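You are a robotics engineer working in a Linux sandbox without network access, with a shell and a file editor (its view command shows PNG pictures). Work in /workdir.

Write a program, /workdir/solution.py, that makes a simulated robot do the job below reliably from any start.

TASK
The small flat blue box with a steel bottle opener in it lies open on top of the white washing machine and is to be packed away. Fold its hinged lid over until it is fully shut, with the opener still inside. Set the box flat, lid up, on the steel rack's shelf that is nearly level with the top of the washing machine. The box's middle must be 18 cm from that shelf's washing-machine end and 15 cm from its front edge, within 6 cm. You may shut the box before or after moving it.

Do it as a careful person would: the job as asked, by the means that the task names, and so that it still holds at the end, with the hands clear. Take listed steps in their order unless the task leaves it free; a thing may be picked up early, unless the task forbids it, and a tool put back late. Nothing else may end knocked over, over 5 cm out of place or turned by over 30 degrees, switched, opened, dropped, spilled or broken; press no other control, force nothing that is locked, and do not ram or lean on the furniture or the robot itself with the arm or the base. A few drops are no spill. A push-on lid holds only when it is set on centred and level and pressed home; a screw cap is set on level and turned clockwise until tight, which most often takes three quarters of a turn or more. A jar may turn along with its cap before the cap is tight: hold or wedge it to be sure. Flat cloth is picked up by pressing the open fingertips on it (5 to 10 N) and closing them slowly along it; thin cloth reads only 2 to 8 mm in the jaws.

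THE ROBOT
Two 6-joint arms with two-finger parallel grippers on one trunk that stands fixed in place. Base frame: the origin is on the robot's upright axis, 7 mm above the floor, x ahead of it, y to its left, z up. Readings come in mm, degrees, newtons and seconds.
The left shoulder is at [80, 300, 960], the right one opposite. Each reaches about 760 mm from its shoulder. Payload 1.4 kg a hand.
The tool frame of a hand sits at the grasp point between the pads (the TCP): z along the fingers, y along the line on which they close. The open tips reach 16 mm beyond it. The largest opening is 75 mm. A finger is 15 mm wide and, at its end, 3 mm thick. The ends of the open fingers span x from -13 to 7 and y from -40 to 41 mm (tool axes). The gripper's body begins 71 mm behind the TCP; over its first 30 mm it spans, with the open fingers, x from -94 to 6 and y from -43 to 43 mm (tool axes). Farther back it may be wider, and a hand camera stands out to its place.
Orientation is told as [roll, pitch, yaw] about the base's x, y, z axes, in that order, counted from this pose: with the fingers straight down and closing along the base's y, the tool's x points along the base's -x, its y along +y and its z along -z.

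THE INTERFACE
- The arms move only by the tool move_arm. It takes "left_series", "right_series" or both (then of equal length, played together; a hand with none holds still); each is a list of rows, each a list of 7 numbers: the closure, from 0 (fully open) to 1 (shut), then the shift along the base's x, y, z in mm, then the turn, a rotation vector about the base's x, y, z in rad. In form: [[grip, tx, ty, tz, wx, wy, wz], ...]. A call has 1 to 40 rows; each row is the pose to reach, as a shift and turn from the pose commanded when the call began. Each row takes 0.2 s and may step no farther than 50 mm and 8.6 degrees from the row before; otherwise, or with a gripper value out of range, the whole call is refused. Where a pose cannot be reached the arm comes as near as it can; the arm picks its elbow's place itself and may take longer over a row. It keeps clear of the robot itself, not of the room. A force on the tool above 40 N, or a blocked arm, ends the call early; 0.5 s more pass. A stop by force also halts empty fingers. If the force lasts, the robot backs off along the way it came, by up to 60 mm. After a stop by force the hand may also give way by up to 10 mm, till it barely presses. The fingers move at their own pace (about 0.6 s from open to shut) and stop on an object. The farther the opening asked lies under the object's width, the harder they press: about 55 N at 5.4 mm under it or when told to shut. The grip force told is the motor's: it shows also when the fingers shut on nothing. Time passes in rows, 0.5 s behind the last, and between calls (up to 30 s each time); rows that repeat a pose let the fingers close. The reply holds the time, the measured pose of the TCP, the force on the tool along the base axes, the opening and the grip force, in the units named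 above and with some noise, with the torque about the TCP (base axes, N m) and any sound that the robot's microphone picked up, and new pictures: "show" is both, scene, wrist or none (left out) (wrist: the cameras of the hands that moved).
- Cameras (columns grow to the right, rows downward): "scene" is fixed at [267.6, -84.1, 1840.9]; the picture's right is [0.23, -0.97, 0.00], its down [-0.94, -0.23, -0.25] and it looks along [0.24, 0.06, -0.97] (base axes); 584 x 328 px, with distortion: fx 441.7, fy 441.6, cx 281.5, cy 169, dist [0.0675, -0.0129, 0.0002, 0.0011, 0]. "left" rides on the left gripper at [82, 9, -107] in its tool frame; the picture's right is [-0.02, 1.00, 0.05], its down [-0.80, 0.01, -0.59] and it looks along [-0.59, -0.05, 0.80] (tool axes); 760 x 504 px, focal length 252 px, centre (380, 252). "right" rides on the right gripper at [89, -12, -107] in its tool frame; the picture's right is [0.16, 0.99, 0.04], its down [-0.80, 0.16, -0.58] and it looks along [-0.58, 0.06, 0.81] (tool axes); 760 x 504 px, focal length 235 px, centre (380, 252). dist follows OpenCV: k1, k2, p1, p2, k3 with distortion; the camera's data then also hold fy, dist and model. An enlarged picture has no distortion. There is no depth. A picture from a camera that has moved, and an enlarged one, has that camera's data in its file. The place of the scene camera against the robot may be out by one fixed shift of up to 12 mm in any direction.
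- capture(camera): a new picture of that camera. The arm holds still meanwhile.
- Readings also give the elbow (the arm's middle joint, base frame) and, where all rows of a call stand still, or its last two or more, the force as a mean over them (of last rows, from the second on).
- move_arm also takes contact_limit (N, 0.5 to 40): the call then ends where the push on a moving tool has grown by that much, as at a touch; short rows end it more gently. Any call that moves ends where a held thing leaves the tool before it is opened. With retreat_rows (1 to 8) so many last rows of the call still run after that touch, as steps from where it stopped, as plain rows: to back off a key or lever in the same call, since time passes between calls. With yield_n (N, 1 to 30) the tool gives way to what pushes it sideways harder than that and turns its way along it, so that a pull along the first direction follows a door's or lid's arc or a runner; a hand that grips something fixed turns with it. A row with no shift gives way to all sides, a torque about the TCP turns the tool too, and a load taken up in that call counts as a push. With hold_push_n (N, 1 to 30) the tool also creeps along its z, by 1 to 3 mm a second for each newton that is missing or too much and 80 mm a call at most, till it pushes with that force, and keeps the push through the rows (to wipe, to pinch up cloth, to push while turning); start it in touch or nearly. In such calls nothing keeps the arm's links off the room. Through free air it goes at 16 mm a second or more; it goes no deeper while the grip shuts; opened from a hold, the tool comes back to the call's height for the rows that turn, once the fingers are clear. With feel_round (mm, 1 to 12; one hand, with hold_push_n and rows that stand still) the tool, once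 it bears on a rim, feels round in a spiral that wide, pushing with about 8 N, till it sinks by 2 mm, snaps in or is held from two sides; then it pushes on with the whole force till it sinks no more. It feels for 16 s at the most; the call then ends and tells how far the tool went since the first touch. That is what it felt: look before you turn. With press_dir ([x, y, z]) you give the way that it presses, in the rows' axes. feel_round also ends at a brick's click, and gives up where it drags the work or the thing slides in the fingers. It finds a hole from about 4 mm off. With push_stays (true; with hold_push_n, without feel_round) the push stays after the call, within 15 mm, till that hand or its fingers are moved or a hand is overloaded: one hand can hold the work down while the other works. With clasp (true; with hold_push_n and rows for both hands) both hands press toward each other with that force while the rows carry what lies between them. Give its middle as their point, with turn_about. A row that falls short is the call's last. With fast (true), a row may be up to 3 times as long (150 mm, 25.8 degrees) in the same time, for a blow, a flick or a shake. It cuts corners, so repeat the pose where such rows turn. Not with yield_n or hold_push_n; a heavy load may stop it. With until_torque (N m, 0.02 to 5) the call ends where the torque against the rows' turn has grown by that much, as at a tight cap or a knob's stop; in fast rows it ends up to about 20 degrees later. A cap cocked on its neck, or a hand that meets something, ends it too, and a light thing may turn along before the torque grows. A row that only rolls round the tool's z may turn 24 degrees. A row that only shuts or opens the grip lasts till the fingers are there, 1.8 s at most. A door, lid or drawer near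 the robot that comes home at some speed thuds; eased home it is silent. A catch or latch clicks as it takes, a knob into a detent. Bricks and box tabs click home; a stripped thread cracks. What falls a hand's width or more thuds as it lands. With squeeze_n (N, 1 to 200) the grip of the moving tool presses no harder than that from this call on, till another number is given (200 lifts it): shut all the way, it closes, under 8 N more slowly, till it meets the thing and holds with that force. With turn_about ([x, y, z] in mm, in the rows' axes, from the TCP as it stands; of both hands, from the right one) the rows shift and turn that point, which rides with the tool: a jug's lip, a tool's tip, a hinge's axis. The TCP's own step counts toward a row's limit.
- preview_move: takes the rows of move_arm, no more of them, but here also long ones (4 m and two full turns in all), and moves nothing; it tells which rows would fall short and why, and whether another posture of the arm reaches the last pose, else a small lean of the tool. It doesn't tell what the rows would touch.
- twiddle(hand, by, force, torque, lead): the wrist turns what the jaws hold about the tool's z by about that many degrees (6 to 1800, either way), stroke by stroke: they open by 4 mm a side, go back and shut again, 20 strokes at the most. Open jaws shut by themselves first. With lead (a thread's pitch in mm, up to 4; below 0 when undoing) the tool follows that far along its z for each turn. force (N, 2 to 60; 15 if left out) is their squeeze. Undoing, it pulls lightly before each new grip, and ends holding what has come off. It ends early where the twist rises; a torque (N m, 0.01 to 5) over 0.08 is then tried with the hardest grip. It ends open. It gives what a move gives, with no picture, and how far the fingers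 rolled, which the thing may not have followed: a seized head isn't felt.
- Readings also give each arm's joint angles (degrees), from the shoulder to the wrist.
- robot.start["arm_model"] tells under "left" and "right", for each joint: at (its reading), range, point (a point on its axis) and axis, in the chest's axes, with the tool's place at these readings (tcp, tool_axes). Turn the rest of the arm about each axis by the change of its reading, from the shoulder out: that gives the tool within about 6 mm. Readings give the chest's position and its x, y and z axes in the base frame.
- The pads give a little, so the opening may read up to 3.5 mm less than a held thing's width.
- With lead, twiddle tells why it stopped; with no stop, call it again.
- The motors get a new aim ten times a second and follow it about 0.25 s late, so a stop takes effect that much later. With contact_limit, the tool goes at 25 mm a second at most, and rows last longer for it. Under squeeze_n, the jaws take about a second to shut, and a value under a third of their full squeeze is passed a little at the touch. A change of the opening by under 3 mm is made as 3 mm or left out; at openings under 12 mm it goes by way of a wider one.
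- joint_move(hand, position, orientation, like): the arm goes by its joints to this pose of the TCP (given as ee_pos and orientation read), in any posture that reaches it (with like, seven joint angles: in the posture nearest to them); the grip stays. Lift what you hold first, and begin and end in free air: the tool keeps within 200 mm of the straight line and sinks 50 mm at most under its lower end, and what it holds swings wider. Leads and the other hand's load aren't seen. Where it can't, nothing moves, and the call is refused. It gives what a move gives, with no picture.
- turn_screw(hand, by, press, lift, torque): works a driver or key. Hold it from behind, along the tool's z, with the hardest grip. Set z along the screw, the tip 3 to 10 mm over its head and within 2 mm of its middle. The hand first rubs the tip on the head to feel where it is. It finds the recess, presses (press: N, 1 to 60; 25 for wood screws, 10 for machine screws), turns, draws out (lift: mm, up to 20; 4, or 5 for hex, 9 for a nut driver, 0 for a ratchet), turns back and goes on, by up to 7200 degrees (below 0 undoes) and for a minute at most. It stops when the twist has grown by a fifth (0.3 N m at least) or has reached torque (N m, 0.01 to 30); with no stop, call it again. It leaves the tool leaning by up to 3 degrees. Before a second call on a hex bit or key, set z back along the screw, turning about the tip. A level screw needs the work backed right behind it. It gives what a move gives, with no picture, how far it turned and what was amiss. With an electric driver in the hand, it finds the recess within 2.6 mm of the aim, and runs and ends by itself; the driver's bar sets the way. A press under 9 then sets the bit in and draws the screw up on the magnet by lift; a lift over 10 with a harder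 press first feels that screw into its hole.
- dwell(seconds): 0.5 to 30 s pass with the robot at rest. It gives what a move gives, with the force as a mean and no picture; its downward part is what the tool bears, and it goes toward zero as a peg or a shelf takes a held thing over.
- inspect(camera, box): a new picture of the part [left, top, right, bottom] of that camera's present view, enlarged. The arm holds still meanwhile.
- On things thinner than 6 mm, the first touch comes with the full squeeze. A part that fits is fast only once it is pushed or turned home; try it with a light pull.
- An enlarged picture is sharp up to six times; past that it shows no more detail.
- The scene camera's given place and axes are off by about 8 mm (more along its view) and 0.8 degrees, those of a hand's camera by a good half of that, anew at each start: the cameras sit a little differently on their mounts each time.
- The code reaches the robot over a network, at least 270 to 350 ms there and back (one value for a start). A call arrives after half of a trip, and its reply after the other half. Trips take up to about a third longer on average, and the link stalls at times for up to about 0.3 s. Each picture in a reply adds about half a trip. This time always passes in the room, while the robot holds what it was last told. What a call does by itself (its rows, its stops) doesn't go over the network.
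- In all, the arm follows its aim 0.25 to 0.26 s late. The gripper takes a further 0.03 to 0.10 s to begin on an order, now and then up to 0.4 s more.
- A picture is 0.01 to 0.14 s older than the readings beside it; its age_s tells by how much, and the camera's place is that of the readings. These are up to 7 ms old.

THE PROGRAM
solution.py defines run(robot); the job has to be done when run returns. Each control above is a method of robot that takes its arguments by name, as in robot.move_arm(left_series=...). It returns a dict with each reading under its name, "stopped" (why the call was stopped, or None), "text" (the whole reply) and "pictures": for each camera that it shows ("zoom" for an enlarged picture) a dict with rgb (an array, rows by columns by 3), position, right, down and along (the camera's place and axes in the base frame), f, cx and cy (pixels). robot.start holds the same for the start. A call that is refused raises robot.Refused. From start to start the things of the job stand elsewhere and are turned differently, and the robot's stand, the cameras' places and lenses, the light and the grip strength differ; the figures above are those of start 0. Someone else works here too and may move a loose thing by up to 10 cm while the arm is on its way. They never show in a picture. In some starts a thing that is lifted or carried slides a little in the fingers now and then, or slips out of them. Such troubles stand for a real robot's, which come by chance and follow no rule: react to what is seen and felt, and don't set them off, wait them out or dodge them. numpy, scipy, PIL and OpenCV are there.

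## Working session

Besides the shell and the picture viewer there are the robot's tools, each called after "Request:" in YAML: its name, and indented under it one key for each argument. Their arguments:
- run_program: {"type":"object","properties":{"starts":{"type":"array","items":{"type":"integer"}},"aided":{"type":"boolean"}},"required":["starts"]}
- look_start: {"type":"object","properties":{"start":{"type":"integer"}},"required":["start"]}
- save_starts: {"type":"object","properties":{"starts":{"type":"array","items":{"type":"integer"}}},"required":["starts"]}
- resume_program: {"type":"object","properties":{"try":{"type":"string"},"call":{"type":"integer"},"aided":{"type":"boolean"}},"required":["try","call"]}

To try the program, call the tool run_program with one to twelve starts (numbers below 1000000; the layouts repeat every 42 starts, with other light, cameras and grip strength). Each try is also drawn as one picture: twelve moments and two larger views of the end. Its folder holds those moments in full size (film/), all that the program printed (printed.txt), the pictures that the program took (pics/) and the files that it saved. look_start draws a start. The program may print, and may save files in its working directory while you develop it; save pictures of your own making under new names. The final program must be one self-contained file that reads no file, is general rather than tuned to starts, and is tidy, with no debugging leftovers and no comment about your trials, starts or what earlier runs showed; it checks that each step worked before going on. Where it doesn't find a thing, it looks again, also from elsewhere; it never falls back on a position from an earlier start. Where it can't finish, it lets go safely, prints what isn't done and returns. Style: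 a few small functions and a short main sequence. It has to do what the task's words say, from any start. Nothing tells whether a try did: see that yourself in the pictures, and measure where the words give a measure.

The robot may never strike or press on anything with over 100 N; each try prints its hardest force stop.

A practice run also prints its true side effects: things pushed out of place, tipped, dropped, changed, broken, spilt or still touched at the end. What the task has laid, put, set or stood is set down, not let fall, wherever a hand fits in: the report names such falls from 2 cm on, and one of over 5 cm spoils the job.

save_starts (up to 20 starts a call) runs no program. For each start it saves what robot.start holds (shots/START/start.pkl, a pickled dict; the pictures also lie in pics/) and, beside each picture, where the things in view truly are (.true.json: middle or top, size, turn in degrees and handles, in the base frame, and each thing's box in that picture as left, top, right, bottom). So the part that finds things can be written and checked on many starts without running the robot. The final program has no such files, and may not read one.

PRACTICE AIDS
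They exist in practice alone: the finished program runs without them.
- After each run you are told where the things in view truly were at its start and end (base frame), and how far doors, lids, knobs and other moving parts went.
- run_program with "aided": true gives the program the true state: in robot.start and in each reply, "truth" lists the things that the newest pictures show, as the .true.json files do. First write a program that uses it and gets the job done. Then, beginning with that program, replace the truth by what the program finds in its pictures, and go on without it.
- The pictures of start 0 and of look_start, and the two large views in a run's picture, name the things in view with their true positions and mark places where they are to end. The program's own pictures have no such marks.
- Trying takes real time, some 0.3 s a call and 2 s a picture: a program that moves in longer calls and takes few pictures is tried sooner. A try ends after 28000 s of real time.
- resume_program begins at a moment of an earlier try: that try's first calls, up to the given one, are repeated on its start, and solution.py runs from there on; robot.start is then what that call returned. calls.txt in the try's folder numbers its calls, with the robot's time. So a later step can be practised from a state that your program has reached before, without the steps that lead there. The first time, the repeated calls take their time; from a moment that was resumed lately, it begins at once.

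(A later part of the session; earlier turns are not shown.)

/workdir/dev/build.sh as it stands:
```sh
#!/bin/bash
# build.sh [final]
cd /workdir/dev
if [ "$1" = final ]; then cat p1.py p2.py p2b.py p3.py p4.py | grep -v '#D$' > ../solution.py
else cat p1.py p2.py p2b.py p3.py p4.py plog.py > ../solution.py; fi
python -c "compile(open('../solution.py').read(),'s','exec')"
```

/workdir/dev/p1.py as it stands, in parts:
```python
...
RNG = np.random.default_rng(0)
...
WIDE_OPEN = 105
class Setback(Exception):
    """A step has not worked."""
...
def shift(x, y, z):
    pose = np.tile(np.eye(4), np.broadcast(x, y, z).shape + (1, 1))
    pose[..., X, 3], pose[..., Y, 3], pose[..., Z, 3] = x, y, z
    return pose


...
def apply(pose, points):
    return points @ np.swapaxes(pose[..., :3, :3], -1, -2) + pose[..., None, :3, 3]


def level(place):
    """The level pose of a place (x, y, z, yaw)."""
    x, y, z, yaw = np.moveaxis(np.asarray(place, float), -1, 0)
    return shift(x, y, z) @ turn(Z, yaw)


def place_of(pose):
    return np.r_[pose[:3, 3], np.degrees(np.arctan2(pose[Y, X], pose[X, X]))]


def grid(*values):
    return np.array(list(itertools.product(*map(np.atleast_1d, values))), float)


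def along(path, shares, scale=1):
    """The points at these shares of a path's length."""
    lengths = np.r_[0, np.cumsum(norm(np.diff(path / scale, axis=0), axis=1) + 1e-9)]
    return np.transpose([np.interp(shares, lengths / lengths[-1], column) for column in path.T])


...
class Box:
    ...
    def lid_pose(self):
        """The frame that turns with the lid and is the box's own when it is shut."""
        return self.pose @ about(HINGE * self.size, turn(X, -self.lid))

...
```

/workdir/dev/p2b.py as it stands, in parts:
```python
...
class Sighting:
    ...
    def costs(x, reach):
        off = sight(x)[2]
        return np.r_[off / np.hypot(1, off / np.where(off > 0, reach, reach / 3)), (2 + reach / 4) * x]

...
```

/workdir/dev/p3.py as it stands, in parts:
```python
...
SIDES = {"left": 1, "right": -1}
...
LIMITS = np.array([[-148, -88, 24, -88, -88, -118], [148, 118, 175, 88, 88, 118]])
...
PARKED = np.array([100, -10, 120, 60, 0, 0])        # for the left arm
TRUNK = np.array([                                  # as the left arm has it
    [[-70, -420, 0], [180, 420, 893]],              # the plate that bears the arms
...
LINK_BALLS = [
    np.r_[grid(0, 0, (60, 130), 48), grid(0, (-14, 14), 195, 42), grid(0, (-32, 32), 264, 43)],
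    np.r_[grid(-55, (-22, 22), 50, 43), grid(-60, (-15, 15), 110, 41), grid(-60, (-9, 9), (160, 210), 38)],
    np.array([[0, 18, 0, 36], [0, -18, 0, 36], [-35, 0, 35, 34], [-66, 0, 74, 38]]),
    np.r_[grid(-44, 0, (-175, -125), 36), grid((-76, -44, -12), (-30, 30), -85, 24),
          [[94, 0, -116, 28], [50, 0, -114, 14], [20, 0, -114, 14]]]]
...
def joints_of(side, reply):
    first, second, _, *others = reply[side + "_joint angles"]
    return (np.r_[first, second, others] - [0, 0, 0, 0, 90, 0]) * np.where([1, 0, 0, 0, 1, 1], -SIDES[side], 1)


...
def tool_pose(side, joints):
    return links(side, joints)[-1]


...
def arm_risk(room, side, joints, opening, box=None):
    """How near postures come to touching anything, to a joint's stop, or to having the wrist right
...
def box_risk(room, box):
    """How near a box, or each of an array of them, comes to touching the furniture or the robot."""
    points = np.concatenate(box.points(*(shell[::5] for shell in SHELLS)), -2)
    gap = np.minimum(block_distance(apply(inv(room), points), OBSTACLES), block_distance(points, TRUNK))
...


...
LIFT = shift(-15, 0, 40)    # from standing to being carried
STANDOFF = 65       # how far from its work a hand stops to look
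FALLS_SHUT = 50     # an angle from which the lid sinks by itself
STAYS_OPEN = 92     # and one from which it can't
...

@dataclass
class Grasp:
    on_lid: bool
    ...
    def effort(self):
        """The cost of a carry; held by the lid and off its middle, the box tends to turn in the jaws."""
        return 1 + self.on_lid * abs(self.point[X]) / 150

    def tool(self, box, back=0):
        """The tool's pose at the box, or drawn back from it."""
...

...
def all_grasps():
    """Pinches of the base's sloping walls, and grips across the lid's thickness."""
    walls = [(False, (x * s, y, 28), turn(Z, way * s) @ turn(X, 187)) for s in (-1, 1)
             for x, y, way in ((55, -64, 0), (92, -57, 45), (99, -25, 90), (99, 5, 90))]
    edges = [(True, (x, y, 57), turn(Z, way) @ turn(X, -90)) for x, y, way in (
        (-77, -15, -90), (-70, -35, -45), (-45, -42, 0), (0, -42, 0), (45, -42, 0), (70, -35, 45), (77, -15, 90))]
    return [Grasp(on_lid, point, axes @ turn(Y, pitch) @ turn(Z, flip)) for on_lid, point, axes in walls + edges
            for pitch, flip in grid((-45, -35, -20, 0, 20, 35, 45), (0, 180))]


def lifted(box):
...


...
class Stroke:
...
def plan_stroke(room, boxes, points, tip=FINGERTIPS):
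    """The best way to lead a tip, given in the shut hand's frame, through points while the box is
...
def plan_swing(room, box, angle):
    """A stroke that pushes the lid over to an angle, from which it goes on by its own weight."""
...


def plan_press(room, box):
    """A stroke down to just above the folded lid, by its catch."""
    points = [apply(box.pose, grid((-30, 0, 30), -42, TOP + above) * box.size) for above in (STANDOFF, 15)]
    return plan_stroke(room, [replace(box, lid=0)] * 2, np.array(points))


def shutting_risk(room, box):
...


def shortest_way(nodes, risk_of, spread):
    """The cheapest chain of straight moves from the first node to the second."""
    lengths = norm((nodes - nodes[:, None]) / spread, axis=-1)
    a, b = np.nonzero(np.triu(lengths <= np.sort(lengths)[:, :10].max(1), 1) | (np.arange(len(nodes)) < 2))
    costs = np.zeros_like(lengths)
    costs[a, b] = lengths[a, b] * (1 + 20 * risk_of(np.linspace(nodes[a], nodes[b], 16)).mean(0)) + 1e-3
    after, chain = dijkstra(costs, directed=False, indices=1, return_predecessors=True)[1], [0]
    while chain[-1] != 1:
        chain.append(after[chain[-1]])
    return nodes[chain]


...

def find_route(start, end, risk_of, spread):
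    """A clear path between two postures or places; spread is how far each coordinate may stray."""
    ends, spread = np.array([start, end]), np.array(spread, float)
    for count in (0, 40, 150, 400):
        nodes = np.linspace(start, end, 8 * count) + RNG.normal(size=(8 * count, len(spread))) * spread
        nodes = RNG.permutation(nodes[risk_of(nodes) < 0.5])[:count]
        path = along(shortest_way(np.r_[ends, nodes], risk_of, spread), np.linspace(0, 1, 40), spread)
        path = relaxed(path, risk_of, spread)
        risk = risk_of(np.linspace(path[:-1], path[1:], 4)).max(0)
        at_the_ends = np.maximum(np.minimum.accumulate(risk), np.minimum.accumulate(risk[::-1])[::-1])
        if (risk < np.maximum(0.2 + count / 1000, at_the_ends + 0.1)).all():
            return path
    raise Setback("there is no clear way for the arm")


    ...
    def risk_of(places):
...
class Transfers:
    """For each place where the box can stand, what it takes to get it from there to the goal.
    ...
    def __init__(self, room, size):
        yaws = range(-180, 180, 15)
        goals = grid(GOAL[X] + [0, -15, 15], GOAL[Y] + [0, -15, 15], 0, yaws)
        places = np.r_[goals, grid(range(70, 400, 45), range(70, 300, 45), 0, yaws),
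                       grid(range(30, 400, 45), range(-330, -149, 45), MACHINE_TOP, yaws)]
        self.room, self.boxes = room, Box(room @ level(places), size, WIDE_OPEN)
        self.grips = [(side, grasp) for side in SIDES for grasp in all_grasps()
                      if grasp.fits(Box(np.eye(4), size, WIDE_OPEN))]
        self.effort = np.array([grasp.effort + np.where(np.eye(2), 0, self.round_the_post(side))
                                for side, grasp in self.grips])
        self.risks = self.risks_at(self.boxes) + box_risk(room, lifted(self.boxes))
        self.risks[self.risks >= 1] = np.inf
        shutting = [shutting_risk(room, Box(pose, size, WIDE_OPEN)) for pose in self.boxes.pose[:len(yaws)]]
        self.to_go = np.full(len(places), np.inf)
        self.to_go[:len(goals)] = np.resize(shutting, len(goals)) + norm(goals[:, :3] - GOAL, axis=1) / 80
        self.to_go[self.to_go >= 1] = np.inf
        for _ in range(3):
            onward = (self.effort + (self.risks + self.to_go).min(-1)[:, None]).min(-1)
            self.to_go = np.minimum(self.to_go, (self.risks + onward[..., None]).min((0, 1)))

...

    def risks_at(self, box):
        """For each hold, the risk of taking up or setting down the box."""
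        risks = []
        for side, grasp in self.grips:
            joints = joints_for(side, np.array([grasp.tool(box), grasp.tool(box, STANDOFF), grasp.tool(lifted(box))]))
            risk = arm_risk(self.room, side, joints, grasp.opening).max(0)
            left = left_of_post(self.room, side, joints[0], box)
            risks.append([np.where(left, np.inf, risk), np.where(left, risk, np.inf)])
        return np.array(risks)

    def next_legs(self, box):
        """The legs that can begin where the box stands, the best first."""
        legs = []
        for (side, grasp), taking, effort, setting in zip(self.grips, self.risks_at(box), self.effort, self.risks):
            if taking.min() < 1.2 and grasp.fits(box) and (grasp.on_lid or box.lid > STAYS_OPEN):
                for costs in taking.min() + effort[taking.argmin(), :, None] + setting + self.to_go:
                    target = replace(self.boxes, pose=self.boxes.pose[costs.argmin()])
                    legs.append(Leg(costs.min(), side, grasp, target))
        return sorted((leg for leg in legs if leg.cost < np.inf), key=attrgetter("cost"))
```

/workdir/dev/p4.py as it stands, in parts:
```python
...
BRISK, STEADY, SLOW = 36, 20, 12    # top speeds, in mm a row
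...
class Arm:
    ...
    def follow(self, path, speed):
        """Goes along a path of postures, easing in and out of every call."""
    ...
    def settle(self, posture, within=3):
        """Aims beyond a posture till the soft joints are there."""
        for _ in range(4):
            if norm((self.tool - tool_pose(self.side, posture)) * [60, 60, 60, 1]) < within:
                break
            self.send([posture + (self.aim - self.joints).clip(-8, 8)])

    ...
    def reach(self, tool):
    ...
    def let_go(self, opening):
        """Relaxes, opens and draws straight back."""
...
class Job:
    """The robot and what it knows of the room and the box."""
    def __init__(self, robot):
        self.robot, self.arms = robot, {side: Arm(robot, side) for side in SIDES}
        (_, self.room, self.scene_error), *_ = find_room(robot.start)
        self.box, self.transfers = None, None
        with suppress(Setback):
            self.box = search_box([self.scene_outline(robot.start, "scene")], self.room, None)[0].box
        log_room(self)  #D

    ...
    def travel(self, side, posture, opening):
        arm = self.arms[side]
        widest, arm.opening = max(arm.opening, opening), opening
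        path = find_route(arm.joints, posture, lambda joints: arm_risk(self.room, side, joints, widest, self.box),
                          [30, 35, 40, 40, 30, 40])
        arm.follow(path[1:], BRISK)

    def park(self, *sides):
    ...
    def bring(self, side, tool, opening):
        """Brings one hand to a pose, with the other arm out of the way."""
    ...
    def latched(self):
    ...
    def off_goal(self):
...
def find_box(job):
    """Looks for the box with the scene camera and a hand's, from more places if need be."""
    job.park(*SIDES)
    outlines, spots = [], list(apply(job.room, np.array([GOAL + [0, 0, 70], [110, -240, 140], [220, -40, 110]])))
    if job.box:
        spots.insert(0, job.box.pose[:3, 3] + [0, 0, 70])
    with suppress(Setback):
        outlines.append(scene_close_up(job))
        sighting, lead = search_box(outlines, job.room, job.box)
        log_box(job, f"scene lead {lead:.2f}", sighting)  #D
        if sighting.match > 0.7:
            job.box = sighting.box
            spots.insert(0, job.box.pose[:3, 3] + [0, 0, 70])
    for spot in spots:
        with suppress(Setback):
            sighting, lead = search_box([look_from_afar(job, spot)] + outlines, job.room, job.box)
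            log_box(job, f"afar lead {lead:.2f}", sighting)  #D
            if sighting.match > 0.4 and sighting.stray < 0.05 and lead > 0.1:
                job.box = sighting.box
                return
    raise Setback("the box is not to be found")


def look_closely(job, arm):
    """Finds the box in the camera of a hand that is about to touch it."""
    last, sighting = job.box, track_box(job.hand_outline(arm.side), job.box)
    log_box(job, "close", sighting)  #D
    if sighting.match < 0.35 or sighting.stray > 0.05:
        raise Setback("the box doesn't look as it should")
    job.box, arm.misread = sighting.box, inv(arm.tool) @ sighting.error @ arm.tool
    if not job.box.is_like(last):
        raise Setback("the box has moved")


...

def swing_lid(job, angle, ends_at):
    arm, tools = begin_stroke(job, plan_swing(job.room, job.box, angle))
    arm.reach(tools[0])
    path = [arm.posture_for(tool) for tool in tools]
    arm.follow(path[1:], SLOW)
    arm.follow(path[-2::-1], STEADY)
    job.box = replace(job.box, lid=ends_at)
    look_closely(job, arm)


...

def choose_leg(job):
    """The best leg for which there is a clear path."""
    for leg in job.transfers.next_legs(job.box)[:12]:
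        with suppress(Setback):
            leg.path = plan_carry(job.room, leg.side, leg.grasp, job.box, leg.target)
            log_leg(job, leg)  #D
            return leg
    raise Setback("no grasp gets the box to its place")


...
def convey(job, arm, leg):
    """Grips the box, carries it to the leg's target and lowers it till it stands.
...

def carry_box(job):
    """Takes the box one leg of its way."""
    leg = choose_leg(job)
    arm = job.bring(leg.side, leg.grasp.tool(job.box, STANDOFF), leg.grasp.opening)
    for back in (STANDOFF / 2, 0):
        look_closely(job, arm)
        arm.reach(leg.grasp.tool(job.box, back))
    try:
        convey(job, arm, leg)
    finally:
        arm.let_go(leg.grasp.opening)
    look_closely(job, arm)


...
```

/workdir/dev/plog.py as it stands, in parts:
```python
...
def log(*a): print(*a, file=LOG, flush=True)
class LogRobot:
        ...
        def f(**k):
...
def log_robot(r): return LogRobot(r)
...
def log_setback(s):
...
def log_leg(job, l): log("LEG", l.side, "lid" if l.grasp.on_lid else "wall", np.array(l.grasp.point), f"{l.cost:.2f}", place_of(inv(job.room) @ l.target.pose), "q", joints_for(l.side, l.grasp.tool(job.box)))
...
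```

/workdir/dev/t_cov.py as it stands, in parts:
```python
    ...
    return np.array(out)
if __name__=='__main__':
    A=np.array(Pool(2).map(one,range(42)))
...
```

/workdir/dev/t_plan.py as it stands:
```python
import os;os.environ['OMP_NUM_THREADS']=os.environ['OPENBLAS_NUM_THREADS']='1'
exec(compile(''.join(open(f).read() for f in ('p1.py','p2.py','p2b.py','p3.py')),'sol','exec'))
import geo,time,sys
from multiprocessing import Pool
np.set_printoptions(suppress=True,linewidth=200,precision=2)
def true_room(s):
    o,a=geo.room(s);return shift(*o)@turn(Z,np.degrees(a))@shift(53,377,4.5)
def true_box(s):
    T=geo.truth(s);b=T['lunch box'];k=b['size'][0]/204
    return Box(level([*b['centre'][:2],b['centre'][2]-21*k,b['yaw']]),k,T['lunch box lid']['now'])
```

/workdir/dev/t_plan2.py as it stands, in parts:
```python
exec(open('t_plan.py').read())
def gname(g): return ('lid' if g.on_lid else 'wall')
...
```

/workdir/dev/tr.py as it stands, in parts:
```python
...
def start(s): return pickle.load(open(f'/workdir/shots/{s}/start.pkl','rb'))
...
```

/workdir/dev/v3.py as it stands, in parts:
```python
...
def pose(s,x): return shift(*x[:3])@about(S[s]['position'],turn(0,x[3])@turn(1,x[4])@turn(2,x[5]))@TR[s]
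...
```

```bash
cd /workdir/dev && python - <<'E'
s=open('p3.py').read()
s=s.replace("((55, -64, 0), (92, -57, 45), (99, -25, 90), (99, 5, 90))","((55, -64, 0), (99, -25, 90), (99, 5, 90))")
s=s.replace('''        return 1 + self.on_lid * abs(self.point[X]) / 150''','''        return 1 + abs(self.point[X]) / 150 if self.on_lid else 1.1''')
old=s[s.index("def find_route("):s.index("        path = along(shortest_way")]
new='''def find_route(start, end, risk_of, spread, detours=()):
    """A clear path between two postures or places. spread is how far each coordinate may stray
    from the straight way, and detours are more points to try."""
    ends, spread = np.array([start, end]), np.array(spread, float)
    for count in (0, 40, 150, 400):
        nodes = np.linspace(start, end, 8 * count) + RNG.normal(size=(8 * count, len(spread))) * spread
        nodes = np.array([*ends, *detours[:count], *RNG.permutation(nodes[risk_of(nodes) < 0.5])[:count]])
'''
s=s.replace(old,new).replace("shortest_way(np.r_[ends, nodes],","shortest_way(nodes,").replace("    ends, spread = np.array([start, end]), np.array(spread, float)\n","    spread = np.array(spread, float)\n").replace("[*ends, *detours","[start, end, *detours")
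s=s.replace('''TRUNK = np.array([  ''','''TUCKED = np.concatenate([grid(range(-100, 101, 20), -50, 130, 60, 60 * s, -45 * s) for s in (-1, 1)])
TRUNK = np.array([  ''')
s=s.replace('''def plan_press(room, box):''','''def plan_reopening(room, box):
    """A stroke up the box's front, which catches the fallen lid by its rim and lifts it over."""
    stages = (0, -95, 28), (0, -62, 28), (8, -52, 46), (35, -45, 44), (65, -45, 42), (100, -45, 42)
    points = [apply(replace(box, lid=lid).lid_pose(), grid((-50, 50), y, z) * box.size) for lid, y, z in stages]
    pushed = [Box(box.pose @ shift(0, (y + 95) * (lid < 30), 0), box.size, lid + 18 * (lid > 30)) for lid, y, _ in stages]
    return plan_stroke(room, pushed, np.array(points))


def plan_press(room, box):''')
s=s.replace("target = replace(self.boxes, pose=self.boxes.pose[costs.argmin()])","target = replace(self.boxes, pose=self.boxes.pose[costs.argmin()])")
open('p3.py','w').write(s)

s=open('p4.py').read()
s=s.replace('''        for _ in range(4):
            if norm((self.tool''','''        for _ in range(4):
            if "leant on" in self.reply["text"]:
                raise Setback(f"the {self.side} arm touches something")
            if norm((self.tool''')
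s=s.replace("self.send([posture + (self.aim - self.joints).clip(-8, 8)])","self.follow([posture + (self.aim - self.joints).clip(-8, 8)], SLOW)")
s=s.replace("self.box, self.transfers = None, None","self.box, self.tried = None, []")
s=s.replace("[30, 35, 40, 40, 30, 40])","[30, 35, 40, 40, 30, 40], TUCKED)")
s=s.replace("sighting.match > 0.4 and sighting.stray < 0.05 and lead > 0.1","sighting.score > 0.55 and lead > 0.1")
s=s.replace("sighting.match < 0.35 or sighting.stray > 0.05","sighting.score < 0.38")
old=s[s.index("def choose_leg"):s.index("        with suppress(Setback):\n            leg.path")]
new='''def choose_leg(job, legs):
    """The best leg for which there is a clear path; rather not with a grasp that has been tried."""
    for leg in sorted(legs, key=lambda leg: leg.cost + 0.3 * job.tried.count((leg.side, leg.grasp.point)))[:12]:
'''
s=s.replace(old,new)
s=s.replace('''            log_leg(job, leg)  #D
''','''            job.tried.append((leg.side, leg.grasp.point))
            log_leg(job, leg)  #D
''')
old=s[s.index("def carry_box"):]
new='''def carry_box(job, leg):
    """Takes the box one leg of its way."""
    arm = job.bring(leg.side, leg.grasp.tool(job.box, STANDOFF), leg.grasp.opening)
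    look_closely(job, arm)
    try:
        arm.reach(leg.grasp.tool(job.box, STANDOFF / 2))
        look_closely(job, arm)
        arm.reach(leg.grasp.tool(job.box))
        convey(job, arm, leg)
    finally:
        arm.let_go(leg.grasp.opening)
    look_closely(job, arm)


def move_box(job):
    """Does the next thing that gets the box nearer to its place."""
    transfers = Transfers(job.room, job.box.size)
    legs = transfers.next_legs(job.box)
    if job.box.lid < STAYS_OPEN:
        risk = plan_swing(job.room, job.box, WIDE_OPEN).risk
        later = transfers.next_legs(replace(job.box, lid=WIDE_OPEN))
        if later and risk < 1 and (not legs or later[0].cost + risk + 0.1 < legs[0].cost):
            return swing_lid(job, plan_swing(job.room, job.box, WIDE_OPEN), WIDE_OPEN)
    carry_box(job, choose_leg(job, legs))


def fold_lid(job):
    swing_lid(job, plan_swing(job.room, job.box, FALLS_SHUT), 2)


def reopen_lid(job):
    swing_lid(job, plan_reopening(job.room, job.box), WIDE_OPEN)


def next_step(job):
    """The step to take next; None once the box is shut."""
    if job.box.lid > FALLS_SHUT:
        return fold_lid if job.off_goal() < 35 and shutting_risk(job.room, job.box) < 1.5 else move_box
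    if not job.latched():
        return press_lid if job.off_goal() < 50 else reopen_lid


def run(robot):
    robot = log_robot(robot)  #D
    job, step = Job(robot), find_box
    for _ in range(24):
        try:
            log("STEP", step.__name__)  #D
            step(job)
            step = next_step(job)
            step = log_step(job, step)  #D
        except Setback as setback:
            print(f"Looking again: {setback}.")
            if log_setback(setback): return  #D
            step = find_box
        if not step:
            break
    with suppress(Setback):
        job.park(*SIDES)
    print("Not done" if step else "Done")
'''
s=s.replace(old,new)
s=s.replace('''def swing_lid(job, angle, ends_at):
    arm, tools = begin_stroke(job, plan_swing(job.room, job.box, angle))''','''def swing_lid(job, stroke, ends_at):
    arm, tools = begin_stroke(job, stroke)''')
s=s.replace("arm.follow(path[-2::-1], STEADY)","arm.follow(path[-2::-1][:2 if len(path) > 4 else 3], STEADY)")
open('p4.py','w').write(s)
open('plog.py','a').write('''def log_step(job, step): return step
''')
E
cat > mock.py <<'E'
# kinematic dry run of the whole program: mock.py [layouts]
import os;os.environ['OMP_NUM_THREADS']=os.environ['OPENBLAS_NUM_THREADS']='1'
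src=''.join(l for f in ('p1.py','p2.py','p2b.py','p3.py','p4.py') for l in open(f) if not l.rstrip().endswith('#D'))
exec(compile(src,'sol','exec'))
exec(open('t_plan.py').read().split("'exec'))")[1])
G={}
def say(*a): G['out']+=' '+' '.join(map(str,a))
def send(self,postures):
    postures=np.clip(postures,LIMITS[0]+1,LIMITS[1]-1);q=postures[-1];self.aim=q;G['rows']+=len(postures)+4
    G['risk']=max(G['risk'],arm_risk(G['room'],self.side,postures,0).max())
    self.reply={**self.reply,self.side+'_joint angles':np.insert(q*np.where([1,0,0,0,1,1],-SIDES[self.side],1)+[0,0,0,0,90,0],2,0),'text':''}
Arm.send=send
def holds(a,g): return True
def find_room(r): return (0,G['room'],np.eye(4)),0
def sight(b): return Sighting(b,np.eye(4),1,0)
def search_box(o,room,last): return sight(last or G['box']),1
def track_box(o,last): return sight(last)
Job.scene_outline=Job.hand_outline=scene_close_up=lambda *a:None
_pl=press_lid
def press_lid(job): job.arms['left'].clicked=True;_pl(job)
_bs=begin_stroke
def begin_stroke(job,s): say(f's{s.side[0]}{s.risk:.1f}');return _bs(job,s)
_cb=carry_box
def carry_box(job,l):
    held=inv(l.grasp.tool(lifted(job.box)))@lifted(job.box).pose;P=(inv(job.room)@tool_pose(l.side,l.path)@held)[:,:3,3];p=place_of(inv(job.room)@l.target.pose)
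    say(f"|{l.side[0]}{'lid' if l.grasp.on_lid else 'wall'}{abs(l.grasp.point[0])}{' FRONT'*int(P[:,0].min()<0)}",str(p[[0,1,3]].round().astype(int).tolist()).replace(' ',''));_cb(job,l)
class R: Refused=KeyError
def one(s):
    t=time.time();rng=np.random.default_rng(s+int(os.environ.get('SEED',0)))
    room=true_room(s)@level(rng.normal(0,[6,6,3,.7]));b=true_box(s);b=replace(b,pose=b.pose@level(rng.normal(0,[5,5,2,1])))
    G.update(room=room,box=b,out=str(s),risk=0,rows=0);r=R();r.start=geo.start(s)
    import builtins;p=builtins.print;builtins.print=say
    try: run(r)
    finally: builtins.print=p
    return G['out'][:260]+f" risk {G['risk']:.2f} {G['rows']/5:.0f}s ({time.time()-t:.0f})"
if __name__=='__main__':
    for o in Pool(2).imap(one,map(int,sys.argv[1:]) if sys.argv[1:] else range(42)): print(o,flush=True)
E
time python mock.py
```

```text
0 |rlid70 FRONT [150,155,45] sl0.1 sl0.1 Done risk 0.08 145s (8)
1 |lwall55 [165,-150,-30] |llid45 [150,155,0] sl0.1 sl0.1 Done risk 0.17 148s (12)
2 |rlid70 [150,155,-120] sr0.8 sl0.1 Done risk 0.83 136s (7)
3 |llid77 FRONT [150,155,135] sl0.1 sl0.1 Done risk 0.74 157s (7)
4 sr0.0 |lwall55 FRONT [150,155,-30] sl0.1 sl0.1 Done risk 0.37 154s (10)
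5 sr0.1 |rwall99 [255,-150,-30] |llid70 [150,155,-30] sl0.1 sl0.1 Done risk 0.13 172s (33)
6 sl0.1 |lwall99 [120,-195,-90] |llid70 [150,155,-15] sl0.1 sl0.1 Done risk 0.22 191s (16)
7 |rlid70 FRONT [150,155,45] sl0.1 sl0.1 Done risk 0.08 140s (7)
8 |llid0 FRONT [150,155,90] sl0.1 sl0.1 Done risk 0.47 135s (8)
9 sr0.1 |lwall99 FRONT [150,155,-45] sl0.2 sl0.1 Done risk 0.14 162s (12)
10 |llid77 [30,-285,0] |llid0 FRONT [150,155,0] sl0.1 sl0.1 Done risk 0.34 163s (39)
11 |rlid70 [205,115,-150] |lwall55 [150,155,150] sr0.1 sl0.1 Done risk 0.41 224s (16)
12 sr0.1 |rwall55 [120,-150,-150] |lwall99 [150,155,-120] sl0.2 sl0.1 Done risk 0.28 186s (17)
13 |rlid70 [150,155,-120] sr0.5 sl0.1 Done risk 0.51 133s (7)
14 sl0.2 |rlid70 [150,140,-135] sr0.6 sl0.1 Done risk 3.97 184s (12)
15 sr0.1 |rwall99 [120,-195,-60] |llid70 [150,155,-30] sl0.1 sl0.1 Done risk 0.11 172s (15)
16 sr0.1 |lwall55 [165,-150,-30] |llid0 [150,155,-15] sl0.1 sl0.1 Done risk 0.47 194s (17)
17 |rwall99 [120,-195,-60] |llid70 [150,155,-30] sl0.1 sl0.1 Done risk 0.11 156s (10)
18 sr0.3 |llid0 FRONT [150,155,90] sl0.1 sl0.1 Done risk 0.18 145s (10)
19 sr0.3 |llid70 FRONT [150,155,135] sl0.1 sl0.1 Done risk 0.27 174s (10)
20 |rwall99 [165,-150,-30] |llid45 [150,155,-15] sl0.1 sl0.1 Done risk 0.15 147s (18)
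21 sr0.1 |rwall99 [210,-150,-45] |llid70 [150,155,-15] sl0.1 sl0.1 Done risk 0.16 170s (14)
22 sr0.1 |rwall99 [120,-195,-60] |llid70 [150,155,-15] sl0.1 sl0.1 Done risk 0.15 174s (21)
23 sr0.3 |rlid77 FRONT [135,140,60] sl0.1 sl0.1 Done risk 0.31 163s (10)
24 |rwall55 FRONT [150,155,-15] sl0.1 sl0.1 Done risk 0.14 126s (7)
25 |llid70 FRONT [150,155,150] sr0.1 sl0.1 Done risk 0.13 198s (9)
26 |llid70 FRONT [150,155,135] sl0.1 sl0.1 Done risk 0.37 146s (6)
27 sl0.6 |llid45 FRONT [150,155,135] sl0.1 sl0.1 Done risk 0.50 143s (11)
28 |rlid70 FRONT [150,155,45] sl0.1 sl0.1 Done risk 0.08 137s (7)
29 sl0.1 |lwall55 FRONT [150,155,-15] sl0.1 sl0.1 Done risk 0.12 145s (11)
30 sr0.1 |rlid45 FRONT [150,155,60] sl0.1 sl0.1 Done risk 0.08 147s (11)
31 sr0.1 |rwall99 FRONT [135,140,-30] sl0.1 sl0.1 Done risk 0.27 150s (11)
32 |rlid77 [150,155,-135] sr0.5 sl0.1 Done risk 0.73 134s (7)
33 |rlid0 FRONT [150,155,60] sr0.1 sl0.1 Done risk 0.17 138s (7)
34 sr0.1 |llid70 [150,155,-30] sl0.1 sl0.1 Done risk 0.15 129s (11)
35 |llid70 FRONT [150,155,150] sl0.1 sl0.1 Done risk 0.45 150s (6)
36 |rlid0 [165,140,-150] sr0.1 sl0.1 Done risk 0.28 125s (7)
37 sr0.3 |rlid45 FRONT [150,155,60] sl0.1 sl0.1 Done risk 0.09 139s (12)
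38 sl0.1 |lwall55 [165,-150,-30] |llid0 [150,155,0] sl0.1 sl0.1 Done risk 0.50 164s (16)
39 sr0.2 |rlid45 FRONT [150,170,150] sr0.1 sl0.1 Done risk 0.25 148s (48)
40 sr0.4 |rlid0 FRONT [135,140,60] sl0.1 sl0.1 Done risk 0.36 157s (12)
41 sl0.4 |llid0 [30,-330,30] |llid45 [165,-195,60] |llid77 [150,155,105] sl0.3 sl0.1 Done risk 0.28 211s (22)
real	4m40.761s
user	8m52.799s
sys	0m16.293s
```

```bash
cd /workdir/dev
python - <<'E'
s=open('p3.py').read()
s=s.replace('''        self.risks = self.risks_at(self.boxes) + box_risk(room, lifted(self.boxes))
        self.risks[self.risks >= 1] = np.inf
''','''        self.costs = self.costs_at(self.boxes) + price(box_risk(room, lifted(self.boxes)))
''')
s=s.replace("np.resize(shutting, len(goals))","price(np.resize(shutting, len(goals)))").replace("        self.to_go[self.to_go >= 1] = np.inf\n","")
s=s.replace("self.risks_at","self.costs_at").replace("self.risks","self.costs").replace("def risks_at","def costs_at").replace("the risk of taking up","the cost of taking up").replace("return np.array(risks)","return price(np.array(risks))")
s=s.replace("if taking.min() < 1.2 and","if taking.min() < np.inf and")
s=s.replace('''@dataclass
class Leg:''','''def price(risk):
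    """What a risk costs, where one more leg of the way costs about 1."""
    return np.where(risk < 1, risk + 5 * risk ** 2, np.inf)


@dataclass
class Leg:''')
open('p3.py','w').write(s)
s=open('p4.py').read()
old=s[s.index("        risk = plan_swing(job.room, job.box, WIDE_OPEN).risk"):s.index("    carry_box(job, choose_leg")]
new='''        stroke = plan_swing(job.room, job.box, WIDE_OPEN)
        later = transfers.next_legs(replace(job.box, lid=WIDE_OPEN))
        if later and later[0].cost + price(stroke.risk) + 0.1 < (legs[0].cost if legs else np.inf):
            return swing_lid(job, stroke, WIDE_OPEN)
'''
s=s.replace(old,new)
open('p4.py','w').write(s)
s=open('mock.py').read()
s=s.replace("    G['risk']=max(G['risk'],arm_risk(G['room'],self.side,postures,0).max())\n","""    r=arm_risk(G['room'],self.side,postures,0);G['risk']=max(G['risk'],r.max())
    if r.max()>.45: import traceback;say('!',[f.name for f in traceback.extract_stack()][-3],str(postures[r.argmax()].round().astype(int).tolist()).replace(' ',''))
""")
open('mock.py','w').write(s)
E
time python mock.py 14 2 3 8 13 16 27 32 38 35 41 39
```

```text
14 ! travel [0,26,93,60,0,0] ! travel [0,27,93,60,0,0] sl0.2 |rlid77 [160,115,-135] |lwall99 [150,155,-30] sl0.2 sl0.1 Done risk 3.97 218s (18)
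2 sr0.1 |rwall99 [120,-195,-60] |llid70 [150,155,-30] sl0.1 sl0.1 Done risk 0.11 172s (15)
3 |rlid70 [30,-195,150] |llid70 FRONT [150,155,150] sl0.1 sl0.1 Done risk 0.12 179s (13)
8 |rlid0 [30,-285,15] |llid0 FRONT [150,155,0] sl0.1 sl0.1 Done risk 0.15 164s (11)
13 |rlid0 [205,70,-165] |lwall55 [150,155,150] sr0.1 sl0.1 Done risk 0.12 211s (24)
16 sr0.1 |lwall55 [165,-150,-30] ! convey [-17,26,106,9,-23,-16] ! let_go [-17,26,106,9,-23,-16] ! let_go [-17,26,106,9,-23,-16] |llid0 [150,155,-15] sl0.1 sl0.1 Done risk 0.47 194s (17)
27 sl0.6 ! travel [-36,44,47,44,2,2] ! reach [-36,44,47,44,2,2] ! swing_lid [-36,44,47,44,2,2] ! swing_lid [-36,44,47,44,2,2] |llid45 FRONT [150,170,135] sr0.1 sl0.1 Done risk 0.50 196s (12)
32 ! travel [-1,24,92,59,0,0] |rlid0 [205,70,-165] |lwall55 [150,155,150] sr0.2 sl0.1 Done risk 0.73 203s (13)
38 sl0.1 |lwall55 [120,-195,-60] |llid70 [150,155,-15] sl0.1 sl0.1 Done risk 0.22 168s (16)
35 |llid70 FRONT [150,155,150] sl0.1 sl0.1 Done risk 0.45 151s (6)
41 sl0.4 |llid0 [30,-330,30] |llid45 [165,-195,60] |llid77 [150,155,105] sl0.3 sl0.1 Done risk 0.28 211s (22)
39 sr0.2 |llid70 FRONT [150,155,150] sl0.1 sl0.1 Done risk 0.19 160s (40)
real	1m54.798s
user	3m17.228s
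sys	0m8.431s
```

```bash
cd /workdir/dev && sed -n 1,40p geo.py | grep -n "def \|shots" ; sed -i 's/^def true_room(s):/def true_room(s):\n    s=s if s<120 else s%42/; s/^def true_box(s):/def true_box(s):\n    s=s if s<120 else s%42/' t_plan.py; ./build.sh
```

```text
3:def rz(a): return np.array([[np.cos(a),-np.sin(a),0],[np.sin(a),np.cos(a),0],[0,0,1]])
6:def marks(T): return {n:np.array(T[n][k]) for n,k in KEYS if n in T}
7:def fit(M):
12:def _init():
20:def room(s):
27:def proj(c,P):
```

Request:
run_program:
  starts: [141,142,143,144,145,146,147,148]
  aided: true

```text
start 141: the program ran to its end; ended at 297 s after 92 calls; force stops 0; side effects: none; picture: runs/021_start141/film.png
truly, at the start (base frame, mm): lunch box middle [599.0, -190.0, 868.0], turned -112.0 degrees; lunch box lid middle [672.0, -219.0, 974.0], turned to 75.1 degrees (shut 0.0, open 105.0); washing machine program dial middle [366.0, -333.0, 772.0], turned to 0.0 degrees (shut 0.0, open 315.0); washing machine soap drawer middle [460.0, -154.0, 765.0], slid to 0.0 (shut 0.0, open 200.0); bottle opener middle [571.0, -180.0, 852.0], turned -112.0 degrees; washing machine power button middle [373.0, -488.0, 756.0], slid to -0.0 (shut 0.0, open 2.0); blue hot box upper catch middle [320.0, 195.0, 511.0], turned to -0.0 degrees (shut 0.0, open 90.0); washing machine door middle [374.0, -340.0, 438.0], turned to 0.0 degrees (shut 0.0, open 130.0)
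truly, at the end (base frame, mm): lunch box middle [554.0, 206.0, 798.0], turned -38.0 degrees; lunch box lid middle [552.0, 204.0, 846.0], turned to -0.0 degrees (shut 0.0, open 105.0); washing machine start button middle [371.0, -593.0, 756.0], slid to -0.0 (shut 0.0, open 2.0); washing machine program dial middle [366.0, -333.0, 772.0], turned to 0.0 degrees (shut 0.0, open 315.0)
truly, parts that move: lunch box lid turns from 0 (shut) to 105 (open) degrees: 75.1 at the start, -0 to 105 on the way, -0 at the end; washing machine program dial turns from 0 (shut) to 315 (open) degrees: 0 at the start, 0 to 0 on the way, 0 at the end; washing machine soap drawer slides from 0 (shut) to 200 (open) mm: 0 at the start, 0 to 0 on the way, 0 at the end; washing machine power button slides from 0 (shut) to 2 (open) mm: -0 at the start, -0 to -0 on the way, -0 at the end; blue hot box upper catch turns from 0 (shut) to 90 (open) degrees: -0 at the start, -0 to -0 on the way, -0 at the end; washing machine door turns from 0 (shut) to 130 (open) degrees: 0 at the start, 0 to 0 on the way, 0 at the end; washing machine start button slides from 0 (shut) to 2 (open) mm: -0 at the start, -0 to -0 on the way, -0 at the end
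Looking again: the box is not in the jaws.
Done

start 142: the program ran to its end; ended at 366 s after 94 calls; force stops 0; side effects: none; picture: runs/021_start142/film.png
truly, at the start (base frame, mm): lunch box middle [609.0, 152.0, 865.0], turned 11.0 degrees; lunch box lid middle [596.0, 217.0, 958.0], turned to 72.4 degrees (shut 0.0, open 105.0); washing machine soap drawer middle [499.0, 156.0, 764.0], slid to 0.0 (shut 0.0, open 200.0); washing machine program dial middle [544.0, -42.0, 771.0], turned to 0.0 degrees (shut 0.0, open 315.0); washing machine start button middle [716.0, -237.0, 755.0], slid to -0.0 (shut 0.0, open 2.0); bottle opener middle [615.0, 123.0, 850.0], turned 11.0 degrees; blue hot box upper catch middle [167.0, 331.0, 510.0], turned to -0.0 degrees (shut 0.0, open 90.0)
truly, at the end (base frame, mm): lunch box middle [569.0, 568.0, 795.0], turned 159.0 degrees; lunch box lid middle [531.0, 471.0, 877.0], turned to 105.0 degrees (shut 0.0, open 105.0); washing machine soap drawer middle [499.0, 156.0, 764.0], slid to 0.0 (shut 0.0, open 200.0); washing machine program dial middle [544.0, -42.0, 771.0], turned to 0.0 degrees (shut 0.0, open 315.0)
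truly, parts that move: lunch box lid turns from 0 (shut) to 105 (open) degrees: 72.4 at the start, 72.4 to 105 on the way, 105 at the end; washing machine soap drawer slides from 0 (shut) to 200 (open) mm: 0 at the start, 0 to 0 on the way, 0 at the end; washing machine program dial turns from 0 (shut) to 315 (open) degrees: 0 at the start, 0 to 0 on the way, 0 at the end; washing machine start button slides from 0 (shut) to 2 (open) mm: -0 at the start, -0 to -0 on the way, -0 at the end; blue hot box upper catch turns from 0 (shut) to 90 (open) degrees: -0 at the start, -0 to -0 on the way, -0 at the end; washing machine power button slides from 0 (shut) to 2 (open) mm: -0 at the start, -0 to -0 on the way, -0 at the end; washing machine door turns from 0 (shut) to 130 (open) degrees: 0 at the start, 0 to 0 on the way, 0 at the end; tumble dryer water tank slides from 0 (shut) to 200 (open) mm: 0 at the start, 0 to 0 on the way, 0 at the end
Looking again: the box doesn't look as it should.
Looking again: the left arm stopped short (stopped in row 2 (left hand): the held thing left the tool; the commanded pose is now the measured one).
Looking again: the box is not to be found.
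Looking again: the box is not to be found.

start 143: the program ran to its end; ended at 229 s after 68 calls; force stops 0; side effects: none; picture: runs/021_start143/film.png
truly, at the start (base frame, mm): lunch box middle [576.0, -271.0, 872.0], turned -148.0 degrees; lunch box lid middle [640.0, -371.0, 966.0], turned to 105.0 degrees (shut 0.0, open 105.0); washing machine program dial middle [358.0, -392.0, 775.0], turned to 0.0 degrees (shut 0.0, open 315.0); washing machine soap drawer middle [464.0, -219.0, 768.0], slid to 0.0 (shut 0.0, open 200.0); bottle opener middle [560.0, -246.0, 855.0], turned -148.0 degrees; washing machine power button middle [353.0, -547.0, 759.0], slid to -0.0 (shut 0.0, open 2.0); blue hot box upper catch middle [348.0, 138.0, 514.0], turned to -0.0 degrees (shut 0.0, open 90.0); glasses case middle [664.0, -626.0, 868.0], turned -74.0 degrees
truly, at the end (base frame, mm): lunch box middle [600.0, 120.0, 802.0], turned -41.0 degrees; lunch box lid middle [599.0, 117.0, 850.0], turned to -0.0 degrees (shut 0.0, open 105.0); washing machine power button middle [353.0, -547.0, 759.0], slid to -0.0 (shut 0.0, open 2.0); washing machine program dial middle [358.0, -392.0, 775.0], turned to 0.0 degrees (shut 0.0, open 315.0); washing machine start button middle [345.0, -652.0, 759.0], slid to -0.0 (shut 0.0, open 2.0)
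truly, parts that move: lunch box lid turns from 0 (shut) to 105 (open) degrees: 105 at the start, -0 to 105 on the way, -0 at the end; washing machine program dial turns from 0 (shut) to 315 (open) degrees: 0 at the start, 0 to 0 on the way, 0 at the end; washing machine soap drawer slides from 0 (shut) to 200 (open) mm: 0 at the start, 0 to 0 on the way, 0 at the end; washing machine power button slides from 0 (shut) to 2 (open) mm: -0 at the start, -0 to -0 on the way, -0 at the end; blue hot box upper catch turns from 0 (shut) to 90 (open) degrees: -0 at the start, -0 to -0 on the way, -0 at the end; washing machine start button slides from 0 (shut) to 2 (open) mm: -0 at the start, -0 to -0 on the way, -0 at the end
Done

start 144: the program ran to its end; ended at 288 s after 83 calls; force stops 0; side effects: none; picture: runs/021_start144/film.png
truly, at the start (base frame, mm): lunch box middle [525.0, -149.0, 862.0], turned 90.0 degrees; lunch box lid middle [454.0, -149.0, 957.0], turned to 75.0 degrees (shut 0.0, open 105.0); washing machine program dial middle [430.0, -316.0, 768.0], turned to 0.0 degrees (shut 0.0, open 315.0); washing machine power button middle [447.0, -471.0, 752.0], slid to -0.0 (shut 0.0, open 2.0); bottle opener middle [555.0, -148.0, 847.0], turned 90.0 degrees; washing machine soap drawer middle [510.0, -131.0, 761.0], slid to 0.0 (shut 0.0, open 200.0); washing machine start button middle [454.0, -575.0, 752.0], slid to -0.0 (shut 0.0, open 2.0); blue hot box upper catch middle [345.0, 207.0, 506.0], turned to -0.0 degrees (shut 0.0, open 90.0)
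truly, at the end (base frame, mm): lunch box middle [603.0, 236.0, 792.0], turned 78.0 degrees; lunch box lid middle [605.0, 235.0, 835.0], turned to -0.0 degrees (shut 0.0, open 105.0)
truly, parts that move: lunch box lid turns from 0 (shut) to 105 (open) degrees: 75 at the start, -0 to 105 on the way, -0 at the end; washing machine program dial turns from 0 (shut) to 315 (open) degrees: 0 at the start, 0 to 0 on the way, 0 at the end; washing machine power button slides from 0 (shut) to 2 (open) mm: -0 at the start, -0 to -0 on the way, -0 at the end; washing machine soap drawer slides from 0 (shut) to 200 (open) mm: 0 at the start, 0 to 0 on the way, 0 at the end; washing machine start button slides from 0 (shut) to 2 (open) mm: -0 at the start, -0 to -0 on the way, -0 at the end; blue hot box upper catch turns from 0 (shut) to 90 (open) degrees: -0 at the start, -0 to -0 on the way, -0 at the end; tumble dryer water tank slides from 0 (shut) to 200 (open) mm: 0 at the start, 0 to 0 on the way, 0 at the end
Looking again: the left arm stopped short (stopped in row 7 (left hand): the held thing left the tool; the commanded pose is now the measured one).
Done

start 145: the program ran to its end; ended at 260 s after 62 calls; force stops 0; side effects: none; picture: runs/021_start145/film.png
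truly, at the start (base frame, mm): lunch box middle [578.0, -214.0, 868.0], turned 91.0 degrees; lunch box lid middle [508.0, -216.0, 963.0], turned to 75.0 degrees (shut 0.0, open 105.0); washing machine program dial middle [510.0, -347.0, 774.0], turned to 0.0 degrees (shut 0.0, open 315.0); bottle opener middle [608.0, -213.0, 854.0], turned 91.0 degrees; washing machine power button middle [531.0, -500.0, 758.0], slid to -0.0 (shut 0.0, open 2.0); washing machine soap drawer middle [586.0, -159.0, 767.0], slid to 0.0 (shut 0.0, open 200.0); blue hot box upper catch middle [414.0, 174.0, 513.0], turned to -0.0 degrees (shut 0.0, open 90.0); washing machine start button middle [540.0, -605.0, 758.0], slid to -0.0 (shut 0.0, open 2.0)
truly, at the end (base frame, mm): lunch box middle [670.0, 212.0, 798.0], turned 147.0 degrees; lunch box lid middle [672.0, 214.0, 841.0], turned to -0.0 degrees (shut 0.0, open 105.0)
truly, parts that move: lunch box lid turns from 0 (shut) to 105 (open) degrees: 75 at the start, -0 to 105 on the way, -0 at the end; washing machine program dial turns from 0 (shut) to 315 (open) degrees: 0 at the start, 0 to 0 on the way, 0 at the end; washing machine power button slides from 0 (shut) to 2 (open) mm: -0 at the start, -0 to -0 on the way, -0 at the end; washing machine soap drawer slides from 0 (shut) to 200 (open) mm: 0 at the start, 0 to 0 on the way, 0 at the end; blue hot box upper catch turns from 0 (shut) to 90 (open) degrees: -0 at the start, -0 to -0 on the way, -0 at the end; washing machine start button slides from 0 (shut) to 2 (open) mm: -0 at the start, -0 to -0 on the way, -0 at the end; tumble dryer water tank slides from 0 (shut) to 200 (open) mm: 0 at the start, 0 to 0 on the way, 0 at the end
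Done

start 146: the program ran to its end; ended at 247 s after 69 calls; force stops 0; side effects: none; picture: runs/021_start146/film.png
truly, at the start (base frame, mm): lunch box middle [462.0, -207.0, 872.0], turned -28.0 degrees; lunch box lid middle [519.0, -102.0, 966.0], turned to 105.0 degrees (shut 0.0, open 105.0); washing machine program dial middle [355.0, -310.0, 775.0], turned to 0.0 degrees (shut 0.0, open 315.0); bottle opener middle [448.0, -233.0, 855.0], turned -28.0 degrees; washing machine power button middle [374.0, -464.0, 759.0], slid to -0.0 (shut 0.0, open 2.0); washing machine soap drawer middle [434.0, -124.0, 768.0], slid to 0.0 (shut 0.0, open 200.0); washing machine start button middle [381.0, -569.0, 759.0], slid to -0.0 (shut 0.0, open 2.0); blue hot box upper catch middle [266.0, 212.0, 514.0], turned to -0.0 degrees (shut 0.0, open 90.0); washing machine door middle [364.0, -317.0, 441.0], turned to 0.0 degrees (shut 0.0, open 130.0)
truly, at the end (base frame, mm): lunch box middle [518.0, 222.0, 802.0], turned -11.0 degrees; lunch box lid middle [517.0, 219.0, 850.0], turned to -0.0 degrees (shut 0.0, open 105.0); washing machine start button middle [381.0, -569.0, 759.0], slid to -0.0 (shut 0.0, open 2.0); washing machine program dial middle [355.0, -310.0, 775.0], turned to 0.0 degrees (shut 0.0, open 315.0)
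truly, parts that move: lunch box lid turns from 0 (shut) to 105 (open) degrees: 105 at the start, -0 to 105 on the way, -0 at the end; washing machine program dial turns from 0 (shut) to 315 (open) degrees: 0 at the start, 0 to 0 on the way, 0 at the end; washing machine power button slides from 0 (shut) to 2 (open) mm: -0 at the start, -0 to -0 on the way, -0 at the end; washing machine soap drawer slides from 0 (shut) to 200 (open) mm: 0 at the start, 0 to 0 on the way, 0 at the end; washing machine start button slides from 0 (shut) to 2 (open) mm: -0 at the start, -0 to -0 on the way, -0 at the end; blue hot box upper catch turns from 0 (shut) to 90 (open) degrees: -0 at the start, -0 to -0 on the way, -0 at the end; washing machine door turns from 0 (shut) to 130 (open) degrees: 0 at the start, 0 to 0 on the way, 0 at the end
Looking again: the box is not in the jaws.
Done

start 147: the program ran to its end; ended at 238 s after 75 calls; force stops 0; side effects: none; picture: runs/021_start147/film.png
truly, at the start (base frame, mm): lunch box middle [636.0, -180.0, 867.0], turned -37.0 degrees; hire rack lower shelf top [801.0, 956.0, 776.0], turned -94.0 degrees; lunch box lid middle [680.0, -122.0, 965.0], turned to 75.0 degrees (shut 0.0, open 105.0); washing machine program dial middle [389.0, -332.0, 772.0], turned to 0.0 degrees (shut 0.0, open 315.0); washing machine soap drawer middle [493.0, -159.0, 765.0], slid to 0.0 (shut 0.0, open 200.0); washing machine power button middle [385.0, -487.0, 756.0], slid to -0.0 (shut 0.0, open 2.0); bottle opener middle [619.0, -204.0, 852.0], turned -37.0 degrees; washing machine start button middle [377.0, -592.0, 756.0], slid to -0.0 (shut 0.0, open 2.0); glasses case middle [608.0, -552.0, 865.0], turned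 -87.0 degrees; blue hot box upper catch middle [376.0, 198.0, 511.0], turned to -0.0 degrees (shut 0.0, open 90.0); washing machine door middle [396.0, -340.0, 438.0], turned to 0.0 degrees (shut 0.0, open 130.0)
truly, at the end (base frame, mm): lunch box middle [593.0, 179.0, 797.0], turned -27.0 degrees; hire rack lower shelf top [801.0, 956.0, 776.0], turned -94.0 degrees; lunch box lid middle [592.0, 177.0, 842.0], turned to -0.0 degrees (shut 0.0, open 105.0); washing machine start button middle [377.0, -592.0, 756.0], slid to -0.0 (shut 0.0, open 2.0); washing machine program dial middle [389.0, -332.0, 772.0], turned to 0.0 degrees (shut 0.0, open 315.0)
truly, parts that move: lunch box lid turns from 0 (shut) to 105 (open) degrees: 75 at the start, -0 to 105 on the way, -0 at the end; washing machine program dial turns from 0 (shut) to 315 (open) degrees: 0 at the start, 0 to 0 on the way, 0 at the end; washing machine soap drawer slides from 0 (shut) to 200 (open) mm: 0 at the start, 0 to 0 on the way, 0 at the end; washing machine power button slides from 0 (shut) to 2 (open) mm: -0 at the start, -0 to -0 on the way, -0 at the end; washing machine start button slides from 0 (shut) to 2 (open) mm: -0 at the start, -0 to -0 on the way, -0 at the end; blue hot box upper catch turns from 0 (shut) to 90 (open) degrees: -0 at the start, -0 to -0 on the way, -0 at the end; washing machine door turns from 0 (shut) to 130 (open) degrees: 0 at the start, 0 to 0 on the way, 0 at the end
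Done

start 148: the program ran to its end; ended at 222 s after 57 calls; force stops 0; side effects: none; picture: runs/021_start148/film.png
truly, at the start (base frame, mm): lunch box middle [623.0, -61.0, 864.0], turned -50.0 degrees; lunch box lid middle [682.0, -11.0, 968.0], turned to 75.1 degrees (shut 0.0, open 105.0); washing machine power button middle [453.0, -342.0, 752.0], slid to -0.0 (shut 0.0, open 2.0); washing machine program dial middle [443.0, -187.0, 768.0], turned to 0.0 degrees (shut 0.0, open 315.0); washing machine start button middle [454.0, -447.0, 752.0], slid to -0.0 (shut 0.0, open 2.0); bottle opener middle [600.0, -81.0, 847.0], turned -50.0 degrees; washing machine soap drawer middle [533.0, -6.0, 761.0], slid to 0.0 (shut 0.0, open 200.0); blue hot box upper catch middle [385.0, 339.0, 506.0], turned to -0.0 degrees (shut 0.0, open 90.0); tumble dryer water tank middle [511.0, -663.0, 760.0], slid to 0.0 (shut 0.0, open 200.0)
truly, at the end (base frame, mm): lunch box middle [629.0, 332.0, 794.0], turned -15.0 degrees; lunch box lid middle [628.0, 329.0, 841.0], turned to -0.0 degrees (shut 0.0, open 105.0)
truly, parts that move: lunch box lid turns from 0 (shut) to 105 (open) degrees: 75.1 at the start, -0 to 105 on the way, -0 at the end; washing machine power button slides from 0 (shut) to 2 (open) mm: -0 at the start, -0 to -0 on the way, -0 at the end; washing machine program dial turns from 0 (shut) to 315 (open) degrees: 0 at the start, 0 to 0 on the way, 0 at the end; washing machine start button slides from 0 (shut) to 2 (open) mm: -0 at the start, -0 to -0 on the way, -0 at the end; washing machine soap drawer slides from 0 (shut) to 200 (open) mm: 0 at the start, 0 to 0 on the way, 0 at the end; blue hot box upper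 catch turns from 0 (shut) to 90 (open) degrees: -0 at the start, -0 to -0 on the way, -0 at the end; tumble dryer water tank slides from 0 (shut) to 200 (open) mm: 0 at the start, 0 to 0 on the way, 0 at the end
Done
```

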